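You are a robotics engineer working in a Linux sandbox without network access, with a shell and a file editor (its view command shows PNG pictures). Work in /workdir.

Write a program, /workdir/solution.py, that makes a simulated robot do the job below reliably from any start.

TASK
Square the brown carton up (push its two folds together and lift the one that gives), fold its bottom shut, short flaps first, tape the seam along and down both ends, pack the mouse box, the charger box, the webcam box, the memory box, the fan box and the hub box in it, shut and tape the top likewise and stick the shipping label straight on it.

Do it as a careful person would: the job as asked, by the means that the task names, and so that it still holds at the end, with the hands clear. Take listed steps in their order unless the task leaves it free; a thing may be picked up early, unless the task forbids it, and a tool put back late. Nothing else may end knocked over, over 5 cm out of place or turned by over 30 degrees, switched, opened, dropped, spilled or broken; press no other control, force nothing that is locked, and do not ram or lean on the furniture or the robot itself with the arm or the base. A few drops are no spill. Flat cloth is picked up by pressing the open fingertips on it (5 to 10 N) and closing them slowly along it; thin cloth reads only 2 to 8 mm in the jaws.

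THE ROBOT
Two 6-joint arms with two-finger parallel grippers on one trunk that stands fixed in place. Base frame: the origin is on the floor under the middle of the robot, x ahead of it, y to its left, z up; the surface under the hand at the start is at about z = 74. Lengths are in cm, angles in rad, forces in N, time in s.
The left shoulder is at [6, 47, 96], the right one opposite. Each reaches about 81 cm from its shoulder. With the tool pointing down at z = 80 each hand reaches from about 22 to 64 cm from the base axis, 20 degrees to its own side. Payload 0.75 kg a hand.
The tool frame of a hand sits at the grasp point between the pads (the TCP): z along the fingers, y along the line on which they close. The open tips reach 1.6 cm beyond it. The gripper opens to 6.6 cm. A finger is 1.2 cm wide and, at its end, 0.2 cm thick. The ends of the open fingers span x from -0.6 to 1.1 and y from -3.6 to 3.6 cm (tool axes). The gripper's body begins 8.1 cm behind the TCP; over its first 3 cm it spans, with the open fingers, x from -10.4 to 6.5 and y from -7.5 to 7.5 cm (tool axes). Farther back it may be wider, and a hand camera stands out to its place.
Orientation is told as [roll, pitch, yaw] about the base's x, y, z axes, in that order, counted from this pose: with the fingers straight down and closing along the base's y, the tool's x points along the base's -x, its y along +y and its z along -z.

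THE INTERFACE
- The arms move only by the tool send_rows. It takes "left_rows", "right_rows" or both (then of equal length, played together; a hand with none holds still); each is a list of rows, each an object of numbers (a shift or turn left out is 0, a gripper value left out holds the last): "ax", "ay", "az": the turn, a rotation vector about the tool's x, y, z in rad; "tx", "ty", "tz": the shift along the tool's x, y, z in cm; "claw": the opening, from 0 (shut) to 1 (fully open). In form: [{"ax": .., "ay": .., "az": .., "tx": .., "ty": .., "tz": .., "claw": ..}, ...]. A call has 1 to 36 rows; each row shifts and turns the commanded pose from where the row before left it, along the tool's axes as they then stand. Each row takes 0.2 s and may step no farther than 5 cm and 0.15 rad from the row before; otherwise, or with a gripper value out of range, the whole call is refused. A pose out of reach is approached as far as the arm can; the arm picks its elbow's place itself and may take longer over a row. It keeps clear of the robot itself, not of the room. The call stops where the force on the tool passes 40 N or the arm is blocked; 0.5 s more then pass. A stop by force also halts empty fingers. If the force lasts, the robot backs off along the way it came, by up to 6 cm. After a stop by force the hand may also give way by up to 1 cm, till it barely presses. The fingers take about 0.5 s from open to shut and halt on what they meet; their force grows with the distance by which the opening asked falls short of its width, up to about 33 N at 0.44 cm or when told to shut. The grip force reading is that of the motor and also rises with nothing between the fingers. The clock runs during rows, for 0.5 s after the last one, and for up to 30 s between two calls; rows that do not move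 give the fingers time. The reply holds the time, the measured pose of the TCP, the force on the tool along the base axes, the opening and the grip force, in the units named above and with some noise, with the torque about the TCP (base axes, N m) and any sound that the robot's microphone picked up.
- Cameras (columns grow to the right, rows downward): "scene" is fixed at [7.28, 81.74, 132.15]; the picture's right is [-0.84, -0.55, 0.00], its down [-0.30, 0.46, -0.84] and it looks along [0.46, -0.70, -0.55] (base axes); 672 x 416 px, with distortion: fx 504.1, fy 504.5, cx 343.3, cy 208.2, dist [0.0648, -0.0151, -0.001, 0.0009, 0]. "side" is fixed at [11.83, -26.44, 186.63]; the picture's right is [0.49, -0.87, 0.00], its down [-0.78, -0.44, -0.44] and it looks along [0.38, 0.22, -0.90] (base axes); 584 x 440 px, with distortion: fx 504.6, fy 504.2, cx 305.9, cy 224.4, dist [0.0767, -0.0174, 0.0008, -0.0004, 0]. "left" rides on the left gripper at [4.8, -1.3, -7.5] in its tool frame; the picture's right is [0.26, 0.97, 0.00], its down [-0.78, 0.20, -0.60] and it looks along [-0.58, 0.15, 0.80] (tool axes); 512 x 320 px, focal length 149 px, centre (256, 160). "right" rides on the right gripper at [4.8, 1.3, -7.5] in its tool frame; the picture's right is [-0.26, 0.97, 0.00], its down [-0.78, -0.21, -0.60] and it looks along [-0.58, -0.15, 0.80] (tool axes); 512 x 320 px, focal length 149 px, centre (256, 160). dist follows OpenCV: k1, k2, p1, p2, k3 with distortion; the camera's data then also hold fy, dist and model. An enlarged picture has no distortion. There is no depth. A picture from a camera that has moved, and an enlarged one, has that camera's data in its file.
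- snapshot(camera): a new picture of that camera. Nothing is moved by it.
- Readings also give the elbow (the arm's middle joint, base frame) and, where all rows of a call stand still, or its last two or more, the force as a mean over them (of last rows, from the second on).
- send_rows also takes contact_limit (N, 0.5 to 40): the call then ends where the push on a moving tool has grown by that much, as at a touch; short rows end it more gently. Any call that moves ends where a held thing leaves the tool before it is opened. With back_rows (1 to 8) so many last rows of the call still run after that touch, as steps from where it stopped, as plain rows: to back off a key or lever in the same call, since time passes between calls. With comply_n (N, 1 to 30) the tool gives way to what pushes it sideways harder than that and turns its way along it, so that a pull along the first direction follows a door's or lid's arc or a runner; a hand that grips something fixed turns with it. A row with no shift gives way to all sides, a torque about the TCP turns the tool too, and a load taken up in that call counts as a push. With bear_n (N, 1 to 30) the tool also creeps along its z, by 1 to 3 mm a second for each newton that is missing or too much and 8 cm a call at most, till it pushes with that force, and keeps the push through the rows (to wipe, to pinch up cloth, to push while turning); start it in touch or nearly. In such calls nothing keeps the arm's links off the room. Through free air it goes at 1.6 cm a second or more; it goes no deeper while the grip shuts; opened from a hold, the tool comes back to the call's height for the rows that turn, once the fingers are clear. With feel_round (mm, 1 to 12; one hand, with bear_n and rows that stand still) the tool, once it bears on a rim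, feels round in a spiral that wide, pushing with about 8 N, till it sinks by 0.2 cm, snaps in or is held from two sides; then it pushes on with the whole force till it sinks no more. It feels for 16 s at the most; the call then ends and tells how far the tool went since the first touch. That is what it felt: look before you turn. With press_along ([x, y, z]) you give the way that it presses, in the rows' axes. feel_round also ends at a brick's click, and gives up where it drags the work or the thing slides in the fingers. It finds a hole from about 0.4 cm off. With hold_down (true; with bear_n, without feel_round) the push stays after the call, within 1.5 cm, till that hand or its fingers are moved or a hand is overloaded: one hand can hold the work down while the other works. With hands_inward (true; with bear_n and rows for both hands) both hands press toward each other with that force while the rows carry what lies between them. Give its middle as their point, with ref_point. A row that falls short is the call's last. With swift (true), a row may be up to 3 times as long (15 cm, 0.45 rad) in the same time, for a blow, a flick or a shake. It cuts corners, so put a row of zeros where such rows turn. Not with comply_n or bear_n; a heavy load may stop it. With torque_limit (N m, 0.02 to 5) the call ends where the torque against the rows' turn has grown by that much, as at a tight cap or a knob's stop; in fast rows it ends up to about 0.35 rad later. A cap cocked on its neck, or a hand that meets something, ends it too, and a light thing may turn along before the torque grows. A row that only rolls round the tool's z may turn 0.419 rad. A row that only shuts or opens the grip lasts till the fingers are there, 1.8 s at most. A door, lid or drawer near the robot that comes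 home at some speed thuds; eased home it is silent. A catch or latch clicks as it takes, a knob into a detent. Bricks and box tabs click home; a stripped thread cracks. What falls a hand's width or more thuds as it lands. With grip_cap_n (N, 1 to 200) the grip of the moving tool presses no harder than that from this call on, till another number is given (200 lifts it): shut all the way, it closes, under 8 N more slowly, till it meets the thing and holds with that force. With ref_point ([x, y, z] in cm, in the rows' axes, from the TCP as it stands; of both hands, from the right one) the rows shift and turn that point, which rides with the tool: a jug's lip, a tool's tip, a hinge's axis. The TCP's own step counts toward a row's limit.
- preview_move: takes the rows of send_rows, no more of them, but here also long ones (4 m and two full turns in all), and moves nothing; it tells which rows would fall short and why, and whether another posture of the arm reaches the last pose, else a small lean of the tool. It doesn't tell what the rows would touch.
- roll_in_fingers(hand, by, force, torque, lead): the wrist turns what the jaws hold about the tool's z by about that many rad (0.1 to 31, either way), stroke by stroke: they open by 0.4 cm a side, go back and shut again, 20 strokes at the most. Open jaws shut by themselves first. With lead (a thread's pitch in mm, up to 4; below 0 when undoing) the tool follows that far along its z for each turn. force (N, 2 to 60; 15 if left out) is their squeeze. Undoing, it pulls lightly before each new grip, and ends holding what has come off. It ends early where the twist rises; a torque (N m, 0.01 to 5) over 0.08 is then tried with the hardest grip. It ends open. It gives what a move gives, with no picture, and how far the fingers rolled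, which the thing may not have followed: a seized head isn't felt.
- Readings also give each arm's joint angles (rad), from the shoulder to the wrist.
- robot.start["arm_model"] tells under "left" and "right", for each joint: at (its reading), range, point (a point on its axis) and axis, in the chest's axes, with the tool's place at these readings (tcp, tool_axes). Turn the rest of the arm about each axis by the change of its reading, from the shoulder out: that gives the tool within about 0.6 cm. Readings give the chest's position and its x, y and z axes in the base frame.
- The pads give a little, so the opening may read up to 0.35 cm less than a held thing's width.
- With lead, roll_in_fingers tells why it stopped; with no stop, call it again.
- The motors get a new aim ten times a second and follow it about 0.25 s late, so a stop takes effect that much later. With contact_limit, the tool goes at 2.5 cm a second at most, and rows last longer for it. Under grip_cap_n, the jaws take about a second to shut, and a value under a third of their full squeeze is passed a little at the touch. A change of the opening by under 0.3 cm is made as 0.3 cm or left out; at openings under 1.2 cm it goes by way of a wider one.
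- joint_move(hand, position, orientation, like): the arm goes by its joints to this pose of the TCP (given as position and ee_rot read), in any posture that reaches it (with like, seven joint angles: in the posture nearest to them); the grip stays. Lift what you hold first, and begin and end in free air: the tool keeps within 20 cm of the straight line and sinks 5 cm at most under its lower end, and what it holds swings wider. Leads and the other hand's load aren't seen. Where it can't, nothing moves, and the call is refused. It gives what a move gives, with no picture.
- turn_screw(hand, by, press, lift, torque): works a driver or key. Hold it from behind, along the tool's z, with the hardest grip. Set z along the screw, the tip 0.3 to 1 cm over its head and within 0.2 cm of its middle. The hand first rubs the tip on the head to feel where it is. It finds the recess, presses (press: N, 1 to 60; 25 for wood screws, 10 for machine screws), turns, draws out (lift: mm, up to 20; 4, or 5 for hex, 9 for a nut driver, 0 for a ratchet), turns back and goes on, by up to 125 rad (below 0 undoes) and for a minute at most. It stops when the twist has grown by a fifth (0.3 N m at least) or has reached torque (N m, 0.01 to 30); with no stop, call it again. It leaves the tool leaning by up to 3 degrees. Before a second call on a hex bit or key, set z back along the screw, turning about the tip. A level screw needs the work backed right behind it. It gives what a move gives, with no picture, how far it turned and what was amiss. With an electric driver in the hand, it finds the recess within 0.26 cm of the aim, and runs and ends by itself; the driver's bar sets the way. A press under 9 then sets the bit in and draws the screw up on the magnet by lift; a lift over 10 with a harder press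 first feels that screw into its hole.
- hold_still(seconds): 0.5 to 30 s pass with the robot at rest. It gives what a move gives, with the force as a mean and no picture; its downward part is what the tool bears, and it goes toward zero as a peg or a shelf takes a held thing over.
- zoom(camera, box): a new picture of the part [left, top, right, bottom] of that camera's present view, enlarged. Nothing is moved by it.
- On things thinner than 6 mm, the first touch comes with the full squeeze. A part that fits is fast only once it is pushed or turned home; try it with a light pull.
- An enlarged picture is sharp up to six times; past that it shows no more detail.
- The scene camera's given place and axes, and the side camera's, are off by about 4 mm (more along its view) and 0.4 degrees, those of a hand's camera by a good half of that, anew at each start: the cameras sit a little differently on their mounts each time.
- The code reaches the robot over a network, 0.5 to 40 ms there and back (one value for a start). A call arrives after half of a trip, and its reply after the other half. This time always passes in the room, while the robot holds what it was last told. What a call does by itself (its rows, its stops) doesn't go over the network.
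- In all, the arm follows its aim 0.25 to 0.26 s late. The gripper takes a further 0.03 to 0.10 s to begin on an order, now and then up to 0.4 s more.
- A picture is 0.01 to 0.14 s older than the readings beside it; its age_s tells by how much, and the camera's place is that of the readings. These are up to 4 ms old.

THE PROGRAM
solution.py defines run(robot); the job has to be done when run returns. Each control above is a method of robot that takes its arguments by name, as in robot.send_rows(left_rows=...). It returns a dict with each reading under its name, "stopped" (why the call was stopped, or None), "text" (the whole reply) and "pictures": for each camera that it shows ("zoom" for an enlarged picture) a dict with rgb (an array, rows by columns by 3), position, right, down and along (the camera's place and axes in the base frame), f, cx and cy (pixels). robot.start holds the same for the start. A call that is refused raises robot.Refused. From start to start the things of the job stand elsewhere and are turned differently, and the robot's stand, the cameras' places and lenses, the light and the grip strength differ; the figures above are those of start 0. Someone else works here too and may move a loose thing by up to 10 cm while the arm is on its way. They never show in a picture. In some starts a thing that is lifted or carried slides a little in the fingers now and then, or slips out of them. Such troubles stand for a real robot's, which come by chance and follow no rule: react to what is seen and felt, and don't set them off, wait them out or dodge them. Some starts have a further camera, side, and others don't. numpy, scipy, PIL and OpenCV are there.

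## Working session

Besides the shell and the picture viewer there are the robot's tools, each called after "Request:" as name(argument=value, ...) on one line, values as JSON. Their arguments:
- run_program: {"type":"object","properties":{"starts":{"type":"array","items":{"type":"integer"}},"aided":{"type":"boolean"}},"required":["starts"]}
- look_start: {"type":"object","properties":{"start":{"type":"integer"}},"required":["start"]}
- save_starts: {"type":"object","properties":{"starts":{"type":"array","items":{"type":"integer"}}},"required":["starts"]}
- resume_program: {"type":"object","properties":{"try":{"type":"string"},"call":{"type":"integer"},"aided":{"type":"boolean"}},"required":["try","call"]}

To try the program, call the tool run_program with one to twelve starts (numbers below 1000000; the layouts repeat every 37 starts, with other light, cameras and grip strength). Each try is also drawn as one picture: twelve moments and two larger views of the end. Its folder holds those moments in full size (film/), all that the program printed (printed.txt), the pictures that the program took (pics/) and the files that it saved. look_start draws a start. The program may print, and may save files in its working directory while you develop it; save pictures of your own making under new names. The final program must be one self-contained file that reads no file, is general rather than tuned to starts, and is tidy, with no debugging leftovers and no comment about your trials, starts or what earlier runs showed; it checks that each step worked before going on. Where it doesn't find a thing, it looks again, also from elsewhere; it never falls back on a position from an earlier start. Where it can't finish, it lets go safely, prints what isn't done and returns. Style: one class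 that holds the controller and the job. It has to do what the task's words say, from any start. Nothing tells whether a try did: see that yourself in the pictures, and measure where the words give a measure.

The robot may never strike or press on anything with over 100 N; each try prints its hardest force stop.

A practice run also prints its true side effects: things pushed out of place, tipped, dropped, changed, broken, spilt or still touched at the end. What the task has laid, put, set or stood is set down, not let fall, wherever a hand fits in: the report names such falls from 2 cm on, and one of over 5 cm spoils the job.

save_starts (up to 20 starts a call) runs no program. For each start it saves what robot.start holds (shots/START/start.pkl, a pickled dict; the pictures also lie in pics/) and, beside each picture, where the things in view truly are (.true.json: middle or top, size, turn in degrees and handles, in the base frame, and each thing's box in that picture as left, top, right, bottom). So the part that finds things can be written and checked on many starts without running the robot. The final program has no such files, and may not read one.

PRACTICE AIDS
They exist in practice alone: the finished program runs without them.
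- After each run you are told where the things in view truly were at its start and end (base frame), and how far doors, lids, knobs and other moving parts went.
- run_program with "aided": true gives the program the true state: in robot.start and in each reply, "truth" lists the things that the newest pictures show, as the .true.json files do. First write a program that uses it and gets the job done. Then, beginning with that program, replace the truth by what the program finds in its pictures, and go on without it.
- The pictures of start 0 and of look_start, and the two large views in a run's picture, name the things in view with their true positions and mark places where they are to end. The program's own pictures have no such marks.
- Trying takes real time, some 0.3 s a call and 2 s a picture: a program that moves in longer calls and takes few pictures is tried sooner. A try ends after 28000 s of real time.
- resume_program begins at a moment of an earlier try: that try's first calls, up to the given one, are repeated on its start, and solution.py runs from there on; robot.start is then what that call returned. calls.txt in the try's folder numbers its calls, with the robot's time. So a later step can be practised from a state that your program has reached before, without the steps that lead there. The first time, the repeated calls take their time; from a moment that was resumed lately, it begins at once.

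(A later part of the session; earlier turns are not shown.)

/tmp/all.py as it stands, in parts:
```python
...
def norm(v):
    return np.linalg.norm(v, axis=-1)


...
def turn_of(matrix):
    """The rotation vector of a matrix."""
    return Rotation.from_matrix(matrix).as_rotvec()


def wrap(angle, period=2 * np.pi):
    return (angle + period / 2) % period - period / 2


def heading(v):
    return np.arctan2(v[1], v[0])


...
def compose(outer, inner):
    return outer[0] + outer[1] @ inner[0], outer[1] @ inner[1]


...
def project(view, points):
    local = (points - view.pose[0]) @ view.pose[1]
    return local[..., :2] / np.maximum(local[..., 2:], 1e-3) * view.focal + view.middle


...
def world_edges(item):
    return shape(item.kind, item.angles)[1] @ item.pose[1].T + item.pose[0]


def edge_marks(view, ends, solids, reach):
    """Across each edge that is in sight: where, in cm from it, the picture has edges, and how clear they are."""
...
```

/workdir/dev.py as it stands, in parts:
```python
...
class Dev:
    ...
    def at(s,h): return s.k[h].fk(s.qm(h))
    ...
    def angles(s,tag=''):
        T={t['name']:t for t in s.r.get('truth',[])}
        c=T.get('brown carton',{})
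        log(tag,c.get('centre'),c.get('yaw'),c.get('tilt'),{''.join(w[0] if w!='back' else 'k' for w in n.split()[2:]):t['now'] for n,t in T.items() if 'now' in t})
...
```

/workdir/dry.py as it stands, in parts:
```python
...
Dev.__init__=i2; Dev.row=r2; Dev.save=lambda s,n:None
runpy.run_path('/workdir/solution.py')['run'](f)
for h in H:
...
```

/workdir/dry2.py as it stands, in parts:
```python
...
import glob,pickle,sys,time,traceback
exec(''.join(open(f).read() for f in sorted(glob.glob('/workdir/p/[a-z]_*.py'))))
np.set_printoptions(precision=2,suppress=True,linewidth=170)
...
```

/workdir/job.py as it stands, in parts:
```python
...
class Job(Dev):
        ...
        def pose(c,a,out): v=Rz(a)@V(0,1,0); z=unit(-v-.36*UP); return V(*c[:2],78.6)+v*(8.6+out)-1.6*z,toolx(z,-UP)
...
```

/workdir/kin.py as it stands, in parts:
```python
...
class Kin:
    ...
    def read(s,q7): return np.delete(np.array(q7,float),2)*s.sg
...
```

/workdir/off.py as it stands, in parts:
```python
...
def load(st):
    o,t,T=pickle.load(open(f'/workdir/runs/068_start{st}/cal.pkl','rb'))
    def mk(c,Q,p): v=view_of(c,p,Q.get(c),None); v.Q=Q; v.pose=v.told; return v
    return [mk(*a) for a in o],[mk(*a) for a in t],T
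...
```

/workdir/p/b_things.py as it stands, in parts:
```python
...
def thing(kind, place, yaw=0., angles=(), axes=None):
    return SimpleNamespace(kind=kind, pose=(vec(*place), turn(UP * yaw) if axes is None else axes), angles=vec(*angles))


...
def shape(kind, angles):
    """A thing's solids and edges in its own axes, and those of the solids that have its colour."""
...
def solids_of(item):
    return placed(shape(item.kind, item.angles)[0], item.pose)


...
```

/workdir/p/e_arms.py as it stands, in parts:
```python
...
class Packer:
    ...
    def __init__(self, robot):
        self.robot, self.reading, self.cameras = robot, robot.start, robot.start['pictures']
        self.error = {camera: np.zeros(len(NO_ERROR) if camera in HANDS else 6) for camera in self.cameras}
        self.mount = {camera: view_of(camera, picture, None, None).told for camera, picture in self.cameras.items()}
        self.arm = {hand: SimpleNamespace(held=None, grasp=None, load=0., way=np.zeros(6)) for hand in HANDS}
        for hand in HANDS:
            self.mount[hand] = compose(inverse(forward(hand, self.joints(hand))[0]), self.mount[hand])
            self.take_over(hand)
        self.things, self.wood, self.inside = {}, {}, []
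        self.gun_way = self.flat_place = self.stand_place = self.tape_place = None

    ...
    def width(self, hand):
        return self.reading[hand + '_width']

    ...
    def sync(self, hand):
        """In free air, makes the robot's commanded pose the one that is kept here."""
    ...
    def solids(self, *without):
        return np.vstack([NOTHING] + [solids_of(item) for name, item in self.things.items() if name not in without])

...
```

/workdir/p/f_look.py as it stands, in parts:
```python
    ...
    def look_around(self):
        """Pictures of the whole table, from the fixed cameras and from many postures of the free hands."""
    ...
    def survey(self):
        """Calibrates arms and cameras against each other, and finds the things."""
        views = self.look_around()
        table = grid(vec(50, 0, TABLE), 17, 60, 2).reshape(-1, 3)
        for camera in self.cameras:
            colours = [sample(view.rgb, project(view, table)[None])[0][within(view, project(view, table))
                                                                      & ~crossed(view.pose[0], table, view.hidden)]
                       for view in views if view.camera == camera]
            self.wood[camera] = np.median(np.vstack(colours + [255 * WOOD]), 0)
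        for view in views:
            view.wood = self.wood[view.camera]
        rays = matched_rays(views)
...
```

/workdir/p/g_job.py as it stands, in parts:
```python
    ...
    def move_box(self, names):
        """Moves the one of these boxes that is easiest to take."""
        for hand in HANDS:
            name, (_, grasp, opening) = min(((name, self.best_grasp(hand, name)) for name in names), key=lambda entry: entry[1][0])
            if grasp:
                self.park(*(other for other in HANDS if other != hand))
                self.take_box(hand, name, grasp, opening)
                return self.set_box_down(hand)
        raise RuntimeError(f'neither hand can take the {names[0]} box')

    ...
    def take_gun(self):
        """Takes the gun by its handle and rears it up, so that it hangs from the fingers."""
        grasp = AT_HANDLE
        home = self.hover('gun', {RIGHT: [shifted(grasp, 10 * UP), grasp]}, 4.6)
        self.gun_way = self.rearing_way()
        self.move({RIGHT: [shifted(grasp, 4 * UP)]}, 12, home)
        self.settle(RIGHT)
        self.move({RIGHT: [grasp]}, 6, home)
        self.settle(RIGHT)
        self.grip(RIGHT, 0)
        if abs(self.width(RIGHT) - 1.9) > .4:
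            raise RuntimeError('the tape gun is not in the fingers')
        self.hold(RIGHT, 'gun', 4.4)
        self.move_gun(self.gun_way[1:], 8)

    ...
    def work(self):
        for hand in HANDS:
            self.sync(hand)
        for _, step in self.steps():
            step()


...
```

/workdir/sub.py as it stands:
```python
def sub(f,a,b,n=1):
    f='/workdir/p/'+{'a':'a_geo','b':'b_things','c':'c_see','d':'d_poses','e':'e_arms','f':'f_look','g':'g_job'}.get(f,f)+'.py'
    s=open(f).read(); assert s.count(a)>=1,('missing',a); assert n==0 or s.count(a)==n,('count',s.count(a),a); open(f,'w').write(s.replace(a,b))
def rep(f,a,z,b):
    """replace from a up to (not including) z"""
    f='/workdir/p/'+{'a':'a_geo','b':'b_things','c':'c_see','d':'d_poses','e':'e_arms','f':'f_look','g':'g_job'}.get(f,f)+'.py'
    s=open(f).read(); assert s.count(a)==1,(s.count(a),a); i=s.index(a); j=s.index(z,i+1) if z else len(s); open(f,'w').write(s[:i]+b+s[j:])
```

```bash
cd /workdir && cat lg m.py tr.py; ls runs | tail -15; ls runs/067_start4 runs/067_start4/film | head -40; head -5 runs/067_start4/calls.txt; tail -3 runs/067_start4/calls.txt; sed -n 1,60p dev.py; cat off.py | head -60
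```

```text
#!/bin/bash
cat $(ls -dt /workdir/runs/*/ | head -1)log.txt
import sys,glob,cv2,numpy as np,os
run=sorted(glob.glob('/workdir/runs/*'),key=os.path.getmtime)[-1]
a=sys.argv[1:]
if a and os.path.isdir('/workdir/runs/'+a[0]): run='/workdir/runs/'+a.pop(0)
cols=int(a[0]); w=int(a[1]); fs=[]
for pat in a[2:]: fs+=sorted(glob.glob(run+'/'+pat))
ims=[]
for f in fs:
    im=cv2.imread(f); im=cv2.resize(im,(w,int(w*im.shape[0]/im.shape[1])),interpolation=cv2.INTER_AREA if im.shape[1]>w else cv2.INTER_CUBIC); cv2.putText(im,os.path.basename(f)[:-4],(3,14),0,.5,(0,0,255),1); ims.append(im)
h=max(i.shape[0] for i in ims); ims=[np.pad(i,((0,h-i.shape[0]),(0,0),(0,0))) for i in ims]
while len(ims)%cols: ims.append(np.zeros_like(ims[0]))
cv2.imwrite('/workdir/v/m.png',np.vstack([np.hstack(ims[i:i+cols]) for i in range(0,len(ims),cols)])); print(run,len(fs))
import json,glob,pickle
def truth(i):
    T={}
    for f in glob.glob(f'shots/{i}/pics/*.true.json'):
        for t in json.load(open(f))['things']: T[t['name']]=t
    return T
if __name__=='__main__':
    names=set()
    for i in range(37):
        T=truth(i); names|=set(T)
        s=pickle.load(open(f'shots/{i}/start.pkl','rb'))
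        c=T['brown carton'];l=T.get('shipping label',{})
        print(i,'side' in s['pictures'],c['centre'],c['size'],c['yaw'],'| lab',l.get('centre'),l.get('yaw'),l.get('size'),T['brown carton back wall']['now'] if 'brown carton back wall' in T else None)
    print(names)
065_start4
066_start4
067_start4
068_start0
068_start1
068_start15
068_start19
068_start2
068_start23
068_start29
068_start3
068_start33
068_start36
068_start4
068_start7
runs/067_start4:
ac.png
as.png
bc.png
bs.png
calls.txt
cc.png
cs.png
dc.png
ds.png
ec.png
es.png
fc.png
film
film.png
fs.png
log.txt
pics
printed.txt
solution.py

runs/067_start4/film:
00_890s.png
01_890s.png
02_890s.png
03_890s.png
04_890s.png
05_890s.png
06_936s.png
07_936s.png
08_936s.png
09_936s.png
10_936s.png
11_936s.png
1 2.2 s send_rows
2 5.1 s send_rows
3 5.2 s zoom
4 8.5 s send_rows
5 9.5 s send_rows
498 936.3 s send_rows
499 936.3 s zoom
500 936.4 s zoom
import numpy as np, cv2, time, pickle
from kin import *
np.set_printoptions(precision=2,suppress=True,linewidth=170)
LOG=open('log.txt','w',buffering=1)
def log(*a): print(*a,file=LOG)
H=('left','right'); L,Rt=H
UP=np.array([0,0,1.])
def V(*a): return np.array(a,float)
def meas(r,h): return np.array(r[h+'_position'],float), Rot.from_euler('xyz',r[h+'_ee_rot']).as_matrix()@R0
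def tool(z,y):
    z=unit(z); y=unit(np.array(y,float)-np.dot(y,z)*z); return np.column_stack([np.cross(y,z),y,z])
def toolx(z,x):
    z=unit(z); x=unit(np.array(x,float)-np.dot(x,z)*z); return np.column_stack([x,np.cross(z,x),z])
PLAY=np.radians([.12,.8,.6,.1,.25,.1])
VERB=[]
FLEX=V(0,1,1,3,3,0)/20000
NOM={h:Kin(h) for h in H}
class Dev:
    def calib(s,st): X=pickle.load(open(f'/workdir/st/X{st}.pkl','rb')); s.k={h:CKin(h,X[h]) for h in H}
    def __init__(s,robot):
        s.robot=robot; s.r=robot.start; s.k={h:Kin(h) for h in H}; s.n=0
        s.qd={};s.lead={};s.bias={};s.cmd={};s.way={h:np.zeros(6) for h in H};s.load_n={h:0 for h in H}
        for h in H: s.sync(h,True)
        s.claw={h:s.r[h+'_width']/6.6 for h in H}
    def qm(s,h): return s.k[h].read(s.r[h+'_joint angles'])
    def at(s,h): return s.k[h].fk(s.qm(h))
    def aim(s,h): return s.k[h].fk(s.qd[h])
    def sync(s,h,first=False):
        s.qd[h]=s.qm(h); s.bias[h]=np.zeros(6)
        if first: s.lead[h]=np.zeros(6)
        s.cmd[h]=NOM[h].fk(s.qd[h])
    def save(s,name): pickle.dump({k:v for k,v in s.__dict__.items() if k not in('robot','r')},open(f'/workdir/st/{name}.pkl','wb')); log('SAVED',name,'call',s.n)
    def load(s,name): s.__dict__.update(pickle.load(open(f'/workdir/st/{name}.pkl','rb')))
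    def ff(s,h,q):
        P,R,ax,pt=NOM[h].frames(q); E,W=pt[2],pt[3]; G=W+8*R[:,2]; lev=lambda c,j:np.cross(c-pt[j],-UP)@ax[j]/30
        g=lev(G,1)+lev(W,1)+.7*lev(E,1); w=s.load_n[h]*30*np.array([lev(P,j) for j in range(6)])*FLEX
        return np.radians([0,.2+.31*g,.35,2.2*lev(G,3),.9*lev(G,4),0])+w,np.radians([.22,.48+.15*g,.48,.27,.3,.22])
    def row(s,h,q):
        sag,fr=s.ff(h,q); s.way[h]=np.clip(s.way[h]+4*(q-s.qd[h])/fr,-1,1); s.bias[h]*=np.exp(-np.abs(q-s.qd[h]).max()*1.5); s.qd[h]=q
        p,R=s.cmd[h]; p1,R1=NOM[h].fk(q-sag+s.way[h]*fr+s.bias[h])
        t=R.T@(p1-p); a=rv(R.T@R1)
        f=min(1,4.95/max(np.linalg.norm(t),1e-9),.148/max(np.linalg.norm(a),1e-9)); t=t*f; a=a*f
        s.cmd[h]=(p+R@t,R@ex(a))
        return dict(zip(('tx','ty','tz','ax','ay','az'),map(float,np.r_[t,a])))
    def play(s,Q,claw=None,**kw):
        n=len(next(iter(Q.values())))
        for i in range(0,n,36):
            rows={h:[s.row(h,q) for q in Q[h][i:i+36]] for h in Q}
            for h,c in (claw or {}).items():
                if isinstance(c,tuple):
                    for w,k in zip(rows[h],np.linspace(*c,len(rows[h])+1)[1:]): w['claw']=float(k)
                    c=c[1]
                else: rows[h][0]['claw']=c
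                s.claw[h]=c
            claw=None
            s.r=s.robot.send_rows(**{h+'_rows':w for h,w in rows.items()},**kw); s.n+=1
            if s.r['stopped'] or 'out of reach' in s.r['text']:
                log('STOP',s.n,s.r['stopped'] or 'REACH')
                for h in Q: s.sync(h)
                return False
"""offline helpers: load parts, captured views"""
import pickle,sys,time,glob
exec(''.join(open(f).read() for f in sorted(glob.glob('/workdir/p/[abc]_*.py'))))
np.set_printoptions(precision=2,suppress=True,linewidth=170)
STARTS=[0,1,2,3,4,7,15,19,23,29,33,36]
def load(st):
    o,t,T=pickle.load(open(f'/workdir/runs/068_start{st}/cal.pkl','rb'))
    def mk(c,Q,p): v=view_of(c,p,Q.get(c),None); v.Q=Q; v.pose=v.told; return v
    return [mk(*a) for a in o],[mk(*a) for a in t],T
def hide(views,E):
    for v in views:
        v.pose=camera_pose(v,E[v.camera]); v.hidden=np.vstack([PLATFORM]+[grown(arm_solids(h,v.Q[h],E[h],6.6),.3) for h in HANDS])
def true_things(T):
    out={}
    for n in BOXES:
        t=T[n+' box']; out[n]=thing(n,t['centre'],np.radians(t['yaw']+90*(t['size'][1]>t['size'][0])))
    if 'red tape gun' in T: t=T['red tape gun']; out['gun']=thing('gun',t['centre'],np.radians(t['yaw']))
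    t=T['shipping label']; out['feeder']=thing('feeder',t['centre'],np.radians(t['yaw']+90))
    y=np.radians(T['brown carton inside']['yaw']); c=vec(*T['brown carton left wall']['centre'])+3*mix(AHEAD,ACROSS,y)
    out['carton']=thing('lying',at_height(T.get('brown carton',{'centre':c})['centre'],74),y,(np.radians(88),0,0,0,0))
    return out
def draw(v,items,w=None,hidden=False):
    im=v.rgb[...,::-1].copy()
    if hidden: im[shadow(v,v.hidden)]//=2
    for it in items:
        e=world_edges(it); m=edge_marks(v,e,solids_of(it),.5)
        if m:
            for a,b in project(v,e[m.index]): cv2.line(im,tuple((a*16).astype(int).tolist()),tuple((b*16).astype(int).tolist()),(255,0,255),1,cv2.LINE_AA,4)
    return cv2.resize(im,(w,int(w*.7)),interpolation=cv2.INTER_AREA) if w else im
def sheet(ims,cols):
    while len(ims)%cols: ims.append(ims[0]*0)
    cv2.imwrite('/workdir/v/m.png',np.vstack([np.hstack(ims[i:i+cols]) for i in range(0,len(ims),cols)]))
def wood(V,Ts=()):
    G=grid(vec(50,0,TABLE),17,60,2).reshape(-1,3); W={}
    for v in V: px=project(v,G); W.setdefault(v.camera,[]).append(sample(v.rgb,px[None])[0][within(v,px)&~crossed(v.pose[0],G,v.hidden)])
    for v in list(V)+list(Ts): v.wood=np.median(np.vstack(W[v.camera]),0)
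NONE=np.zeros((0,5,3))
def survey(V):
    I={}; oth=lambda:np.vstack([NONE]+[solids_of(i) for i in I.values()])
    I['carton']=best_match(thing('lying',(40,8,74),-np.pi/2,(np.radians(88),0,0,0,0)),V,oth(),np.r_[ON_TABLE,np.zeros(5)],np.radians(np.arange(-60,61,8)),(22,25))
    I['gun']=best_match(thing('gun',(44,-32,76.9)),V,oth(),ON_TABLE,ALL_ROUND,(20,28))
    I['feeder']=best_match(thing('feeder',(52,-46,81.5)),V,oth(),ON_TABLE,HALF_ROUND,(26,24))
    for n in ('mouse','webcam','memory','fan','charger','hub'): I[n]=best_match(thing(n,(50,22,74+BOXES[n][2]/2)),V,oth(),ON_TABLE,HALF_ROUND,(28,46))
    return I
def errs(I,T):
    s=''
    for n,t in true_things(T).items():
        i=I[n]; d=i.pose[0]-t.pose[0]; a=np.degrees(wrap(heading(i.pose[1][:,0])-heading(t.pose[1][:,0]),np.pi if n in BOXES else 2*np.pi))
        s+=' %s %.1f %.1f %.0f q%.0f c%.0f|'%(n[:3],d[0],d[1],a,100*i.quality,100*getattr(i,'colour',0))
    return s
```

```bash
cd /workdir && cat shots/4/pics/*side*.true.json 2>/dev/null | python3 -c "
import json,sys
d=json.load(sys.stdin)
for t in (d if isinstance(d,list) else d.get('things',d)): print(t)" | cut -c1-330; cat lays.py | head -40
```

```text
{'name': 'brown carton', 'centre': [44.5, 1.3, 74.2], 'size': [22.0, 10.1, 0.4], 'yaw': -91.0, 'tilt': 0, 'foot_top_z': [74.0, 74.3]}
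{'name': 'mouse box', 'centre': [33.2, 18.3, 75.9], 'size': [5.6, 9.6, 3.8], 'yaw': -71.0, 'tilt': 0, 'foot_top_z': [74.0, 77.8], 'box': [220, 228, 247, 266]}
{'name': 'brown carton inside', 'top': [40.0, 1.3, 82.3], 'size': [20.8, 14.8], 'yaw': -91.0}
{'name': 'charger box', 'centre': [42.4, 34.0, 75.7], 'size': [4.8, 9.0, 3.4], 'yaw': -69.0, 'tilt': 0, 'foot_top_z': [74.0, 77.4], 'box': [176, 218, 194, 226]}
{'name': 'webcam box', 'centre': [63.4, 16.1, 76.3], 'size': [5.0, 7.0, 4.6], 'yaw': -46.0, 'tilt': 0, 'foot_top_z': [74.0, 78.6], 'box': [242, 130, 272, 163]}
{'name': 'memory box', 'centre': [45.3, 21.3, 75.0], 'size': [4.2, 8.0, 2.0], 'yaw': 156.0, 'tilt': 0, 'foot_top_z': [74.0, 76.0], 'box': [214, 191, 247, 218]}
{'name': 'fan box', 'centre': [65.4, -11.1, 75.2], 'size': [5.4, 5.6, 2.4], 'yaw': 79.0, 'tilt': 0, 'foot_top_z': [74.0, 76.4], 'box': [338, 141, 362, 166]}
{'name': 'hub box', 'centre': [55.2, 27.7, 75.2], 'size': [3.6, 7.4, 2.4], 'yaw': -3.0, 'tilt': 0, 'foot_top_z': [74.0, 76.4], 'box': [212, 162, 229, 178]}
{'name': 'shipping label', 'centre': [64.2, -56.7, 81.5], 'size': [7.6, 11.4, 0.0], 'yaw': -97.0, 'tilt': 0, 'foot_top_z': [81.4, 81.6], 'box': [500, 147, 536, 193]}
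{'name': 'brown carton back bottom flap', 'centre': [35.2, -14.6, 75.1], 'handles': [[31.9, -18.2, 75.1]], 'moves': 'turns', 'axis': [-0.01, -1.0, 0.0], 'pivot': [39.2, -14.7, 75.1], 'now': 0.0, 'shut_open': [90.0, 0.0], 'box': [311, 242, 387, 276]}
{'name': 'brown carton back wall', 'centre': [44.3, -14.7, 75.1], 'moves': 'turns', 'axis': [-1.0, 0.01, 0.0], 'pivot': [44.2, -25.7, 74.9], 'now': 178.0, 'shut_open': [90.0, 0.0], 'box': [316, 202, 395, 239]}
{'name': 'brown carton front bottom flap', 'centre': [35.3, 1.4, 74.2], 'handles': [[32.2, 5.0, 74.2]], 'moves': 'turns', 'axis': [0.01, 1.0, 0.0], 'pivot': [39.4, 1.3, 74.2], 'now': 0.0, 'shut_open': [90.0, 0.0], 'box': [255, 241, 327, 267]}
{'name': 'brown carton left bottom flap', 'centre': [35.8, 4.4, 74.8], 'handles': [[32.5, 1.8, 74.9]], 'moves': 'turns', 'axis': [-0.01, -1.0, 0.03], 'pivot': [39.8, 4.3, 74.8], 'now': 0.0, 'shut_open': [90.0, 0.0], 'box': [255, 228, 312, 263]}
{'name': 'brown carton left wall', 'centre': [44.5, 4.3, 74.8], 'moves': 'turns', 'axis': [-1.0, 0.01, 0.0], 'pivot': [44.4, -3.7, 74.9], 'now': 2.0, 'shut_open': [90.0, 0.0], 'box': [258, 195, 318, 234]}
{'name': 'brown carton back top flap', 'centre': [53.4, -14.8, 75.1], 'handles': [[56.7, -14.9, 75.1]], 'moves': 'turns', 'axis': [0.01, 1.0, 0.0], 'pivot': [49.4, -14.8, 75.1], 'now': 0.0, 'shut_open': [90.0, 0.0], 'box': [320, 176, 396, 212]}
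{'name': 'brown carton left top flap', 'centre': [53.3, 4.2, 74.8], 'handles': [[56.5, 4.2, 74.8]], 'moves': 'turns', 'axis': [0.01, 1.0, -0.03], 'pivot': [49.2, 4.2, 74.8], 'now': 0.0, 'shut_open': [90.0, 0.0], 'box': [264, 170, 321, 203]}
from off import *
from tr import truth
def layout(i):
    T=truth(str(i))
    for j in (1000,2001,3002,4003,5004,6005,7006,8007,9008,10009,511000,612001,713002,814003,915004,16005,17006,18007,19008,20009):
        if j%37==i: T={**truth(str(j)),**T}
    for f in glob.glob(f'runs/068_start{i}/cal.pkl'): T={**pickle.load(open(f,'rb'))[2],**T}
    miss=[n for n in [b+' box' for b in BOXES]+['red tape gun','shipping label','brown carton inside','brown carton left wall'] if n not in T]
    for b in BOXES: T.setdefault(b+' box',dict(centre=[30,60,75],yaw=0,size=[2,1]))
    T.setdefault('shipping label',dict(centre=[55,-55,81.5],yaw=-90)); T.setdefault('red tape gun',dict(centre=[44,-35,76.9],yaw=0))
    I=true_things(T)
    return I,miss
def top(I,S=3.2,extra=()):
    im=np.full((int(66*S),int(140*S),3),255,'u1'); f=lambda p:np.c_[(70-p[:,1])*S,(82-p[:,0])*S].astype('i4')
    col=dict(hub=(0,0,0),fan=(0,0,255),memory=(0,160,0),webcam=(0,200,230),mouse=(255,0,0),charger=(150,150,150),gun=(0,100,255),feeder=(90,40,90),carton=(90,150,200))
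    for x in range(20,81,10): cv2.line(im,*map(tuple,f(np.array([[x,-70],[x,70]])).tolist()),(225,225,225))
    for y in range(-60,61,20): cv2.line(im,*map(tuple,f(np.array([[16,y],[82,y]])).tolist()),(225,225,225) if y else (150,150,150))
    for n,i in list(I.items())+list(extra):
        for c in corners(solids_of(i)): cv2.polylines(im,[cv2.convexHull(f(c))],True,col.get(n,(255,0,255)),1)
    return im
if __name__=='__main__':
    L={}; ims=[]
    for i in range(37):
        I,m=layout(i); L[i]=I; im=top(I); cv2.putText(im,str(i),(3,16),0,.6,(0,0,0),2); ims.append(im)
        if m: print(i,m)
    pickle.dump(L,open('st/layouts.pkl','wb')); sheet(ims,4)
```

```bash
cd /workdir && cat > tail.py <<'EOF'


# ======================= DEV TAIL
import pickle, sys, time, traceback, re, os
np.set_printoptions(precision=2, suppress=True, linewidth=190)
LOG = open('log.txt', 'w', buffering=1)
def log(*a): print(*a, file=LOG)
def caller():
    f = sys._getframe(2); out = []
    while f and len(out) < 3:
        n = f.f_code.co_name
        if n not in ('move', 'play', 'find', 'spot', 'move_gun', 'wrapped', 'run', 'work', '<lambda>', 'call', 'attempt'): out.append('%s:%d' % (n, f.f_lineno))
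        if n == 'wrapped': break
        f = f.f_back
    return ' '.join(out)
class Proxy:
    def __init__(s, r): s.r = r; s.n = 0; s.start = r.start; s.Refused = r.Refused; s.T = {}; s.t = 0; s.fresh = {}
    def __getattr__(s, k):
        def call(**kw):
            try: out = getattr(s.r, k)(**kw)
            except s.Refused as e: log('  REFUSED', k, str(e)[:200]); raise
            s.n += 1; s.t = out.get('t', s.t)
            for t in out.get('truth') or []: s.T[t['name']] = t; s.fresh[t['name']] = s.n
            for l in out['text'].split('\n'):
                if 'heard' in l or 'out of reach' in l: log('   ', s.n, l[:160])
            if out.get('stopped'): log('  STOPPED', s.n, out['stopped'])
            return out
        return call
def truth_of(P, name, item):
    T = P.robot.T; ok = lambda n: n in T and P.robot.fresh[n] > P.robot.n - 6
    def d(c, yaw, per):
        return 'err %s %.1f' % (item.pose[0] - c, np.degrees(wrap(heading(item.pose[1][:, 0]) - np.radians(yaw), per)))
    if name in BOXES and ok(name + ' box'):
        t = T[name + ' box']; return d(t['centre'], t['yaw'], SQUARE) + ' tilt %s' % t.get('tilt')
    if name == 'gun' and ok('red tape gun'): t = T['red tape gun']; return d(t['centre'], t['yaw'], 2 * np.pi) + ' tilt %s' % t.get('tilt')
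    if name in ('feeder', 'label') and ok('shipping label'): t = T['shipping label']; return d(t['centre'], t['yaw'], SQUARE)
    if name == 'carton':
        s = ''
        if ok('brown carton'):
            t = T['brown carton']; s = 'T %s %s' % (t['centre'], t['yaw'])
            if item.kind == 'lying': s = d(t['centre'], t['yaw'], SQUARE)
            else:
                c = [compose(item.pose, (k * HALF_WIDTH * mix(ACROSS, AHEAD, item.angles[0]) + k * .15 * ACROSS, np.eye(3)))[0] for k in (1, -1)]
                c = min(c, key=lambda c: norm(c - t['centre'])); s = 'err %s %.1f' % (c - t['centre'], np.degrees(wrap(heading(item.pose[1][:, 0]) - np.radians(t['yaw']), SQUARE)))
        return s + ' ' + ' '.join('%s%s=%.0f' % (n.split()[2][0] + n.split()[2][1], n.split()[3][0], t['now']) for n, t in sorted(T.items()) if 'now' in t and 'carton' in n and ok(n))
    return ''
def overlay(views, items, name):
    ims = []
    for v in views[:8]:
        im = v.rgb[..., ::-1].copy()
        for it in items:
            e = world_edges(it); m = edge_marks(v, e, solids_of(it), .5)
            for a, b in project(v, e[m.index]) if m else (): cv2.line(im, tuple((a * 16).astype(int).tolist()), tuple(((a + .6 * (b - a)) * 16).astype(int).tolist()), (255, 0, 255), 1, cv2.LINE_AA, 4)
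        ims.append(cv2.resize(im, (int(330 * im.shape[1] / im.shape[0]), 330), interpolation=cv2.INTER_AREA))
    if ims: cv2.imwrite(name + '.jpg', np.hstack(ims))
def show(item): return '%s %s yaw %.1f%s' % (item.kind, item.pose[0], np.degrees(heading(item.pose[1][:, 0])), ' %s' % np.degrees(item.angles).round() if len(item.angles) else '')
def keep(views):
    return [SimpleNamespace(**{**vars(v), 'shades': None, 'rgb': cv2.imencode('.jpg', v.rgb, [1, 97])[1]}) for v in views]
class Dev(Packer):
    def spot(s, name, item, views, *a, **k):
        global best_match
        real, got = best_match, []
        def spy(*a, **k): got.append(real(*a, **k)); return got[-1]
        best_match = spy
        try: m = super().spot(name, item, views, *a, **k)
        finally: best_match = real
        g = m or got[-1]; tag = 'f%04d_%s' % (s.robot.n, name)
        if g:
            log('  ', s.robot.n, 'spot' if m else 'MISS', name, show(g), 'q%.2f c%.2f' % (g.quality, getattr(g, 'colour', 0)), 'moved %.1f' % norm(g.pose[0] - item.pose[0]), '|', truth_of(s, name, g), '|', caller())
            if len(views) < 9: overlay(views, [g], tag)
        else: log('  ', s.robot.n, 'NOTHING', name)
        if len(views) < 9 and OPT.get('keep'): pickle.dump((name, item, keep(views), a, s.solids(name), s.robot.T), open(tag + '.pkl', 'wb'))
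        return m
    def look(s, *a, **k):
        s.last = super().look(*a, **k); return s.last
    def gauge(s, hand, *a, **k):
        name = s.arm[hand].held; before = s.arm[hand].grasp; it = s.things[name]; old = thing(it.kind, it.pose[0], 0, it.angles, it.pose[1])
        out = super().gauge(hand, *a, **k); g = s.arm[hand].grasp; tag = 'f%04d_held' % s.robot.n
        log('  ', s.robot.n, 'gauge', name, 'slid', before[1].T @ (g[0] - before[0]), np.degrees(turn_of(before[1].T @ g[1])).round(1), 'w %.2f' % s.width(hand), '|', truth_of(s, name, s.things[name]), '|', caller())
        overlay(s.last, [s.things[name]], tag)
        if OPT.get('keep'): pickle.dump((name, old, keep(s.last), a, s.solids(name), s.robot.T), open(tag + '.pkl', 'wb'))
        return out
    def play(s, paths, *a, **k):
        try: return super().play(paths, *a, **k)
        finally:
            if OPT.get('v', 1): log('    .', s.robot.n, 't%.0f' % s.robot.t, ' '.join('%s %s lag%s F%s w%.2f' % (h[0], s.at(h)[0].round(1), s.lag(h).round(1), np.round(s.reading[h + '_force']), s.width(h)) for h in paths), caller())
            if s.robot.n >= OPT.get('stop', 1e9): raise SystemExit
    def steps(s):
        def wrap_step(i, title, step):
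            def wrapped():
                s.last = None
                if i not in s.saved: pickle.dump(({k: v for k, v in vars(s).items() if k != 'robot'}, s.robot.n), open('s%d.pkl' % i, 'wb'))
                s.saved.append(i)
                log('STEP', i, title, 'call', s.robot.n, 't %.0f' % s.robot.t, 'real %.0f' % (time.time() - T0))
                try: return step()
                except Exception as e:
                    log('ERROR', i, s.robot.n, repr(e), ['%s:%d' % (x.name, x.lineno) for x in traceback.extract_tb(e.__traceback__)[1:] if x.name not in ('play', 'spot')]); raise
            return title, wrapped
        return [wrap_step(i, *st) for i, st in enumerate(super().steps())][OPT.get('from', 0):OPT.get('to', 99)]
T0 = time.time()
def run(robot):
    P = Proxy(robot)
    if 'state' in OPT:
        p = Dev.__new__(Dev); d, P.n = pickle.load(open(OPT['state'], 'rb')); vars(p).update(d); p.robot = P; p.resumed = True
    else: p = Dev(P)
    p.saved = []
    try:
        exec(OPT.get('pre', ''), globals(), {'p': p, 's': p})
        p.work()
    except SystemExit: log('stopped as asked')
    except Exception as e: log('ABORT', traceback.format_exc()[-900:] if not isinstance(e, RuntimeError) else e)
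    log('END call', P.n, 't %.0f' % P.t, 'real %.0f' % (time.time() - T0))
EOF
cat > build <<'EOF'
#!/usr/bin/env python3
"""./build [final] [run=069_start4 from=3] [to=5] [keep=1] [stop=N] [pre=code]"""
import sys,glob,pickle,re
src=''.join(open(f).read().rstrip('\n')+'\n\n\n' for f in sorted(glob.glob('/workdir/p/[a-z]_*.py')))
src=re.sub(r'\n\n\n(    # -----)',r'\n\n\1',src).rstrip('\n')+'\n'
O={}
for a in sys.argv[1:]:
    k,_,v=a.partition('='); O[k]=int(v) if v.isdigit() else v
if 'final' not in O:
    if 'run' in O:
        O['state']='/workdir/runs/%s/s%d.pkl'%(O['run'],O['from']); print('resume',O['run'],'call',pickle.load(open(O['state'],'rb'))[1])
    src+=open('/workdir/tail.py').read()+'OPT = %r\n'%O
compile(src,'solution.py','exec'); open('/workdir/solution.py','w').write(src)
EOF
chmod +x build
cat > ln <<'EOF'
#!/bin/bash
for n in "$@"; do sed -n "${n}p" /workdir/solution.py | cut -c1-200; done
EOF
python3 - <<'EOF'
from sub import *
sub('g',"""        for hand in HANDS:
            self.sync(hand)
        for _, step in self.steps():""","""        for _, step in self.steps():""")
sub('f',"""        views = self.look_around()
        table =""","""        for hand in HANDS:
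            self.sync(hand)
        views = self.look_around()
        table =""")
sub('e',"self.things, self.wood, self.inside = {}, {}, []","self.things, self.wood = {}, {}")
EOF
./build keep=1; df -h /workdir | tail -1; du -sh runs
```

```text
/dev/vda        252G  2.8G   79G   4% /
980M	runs
```

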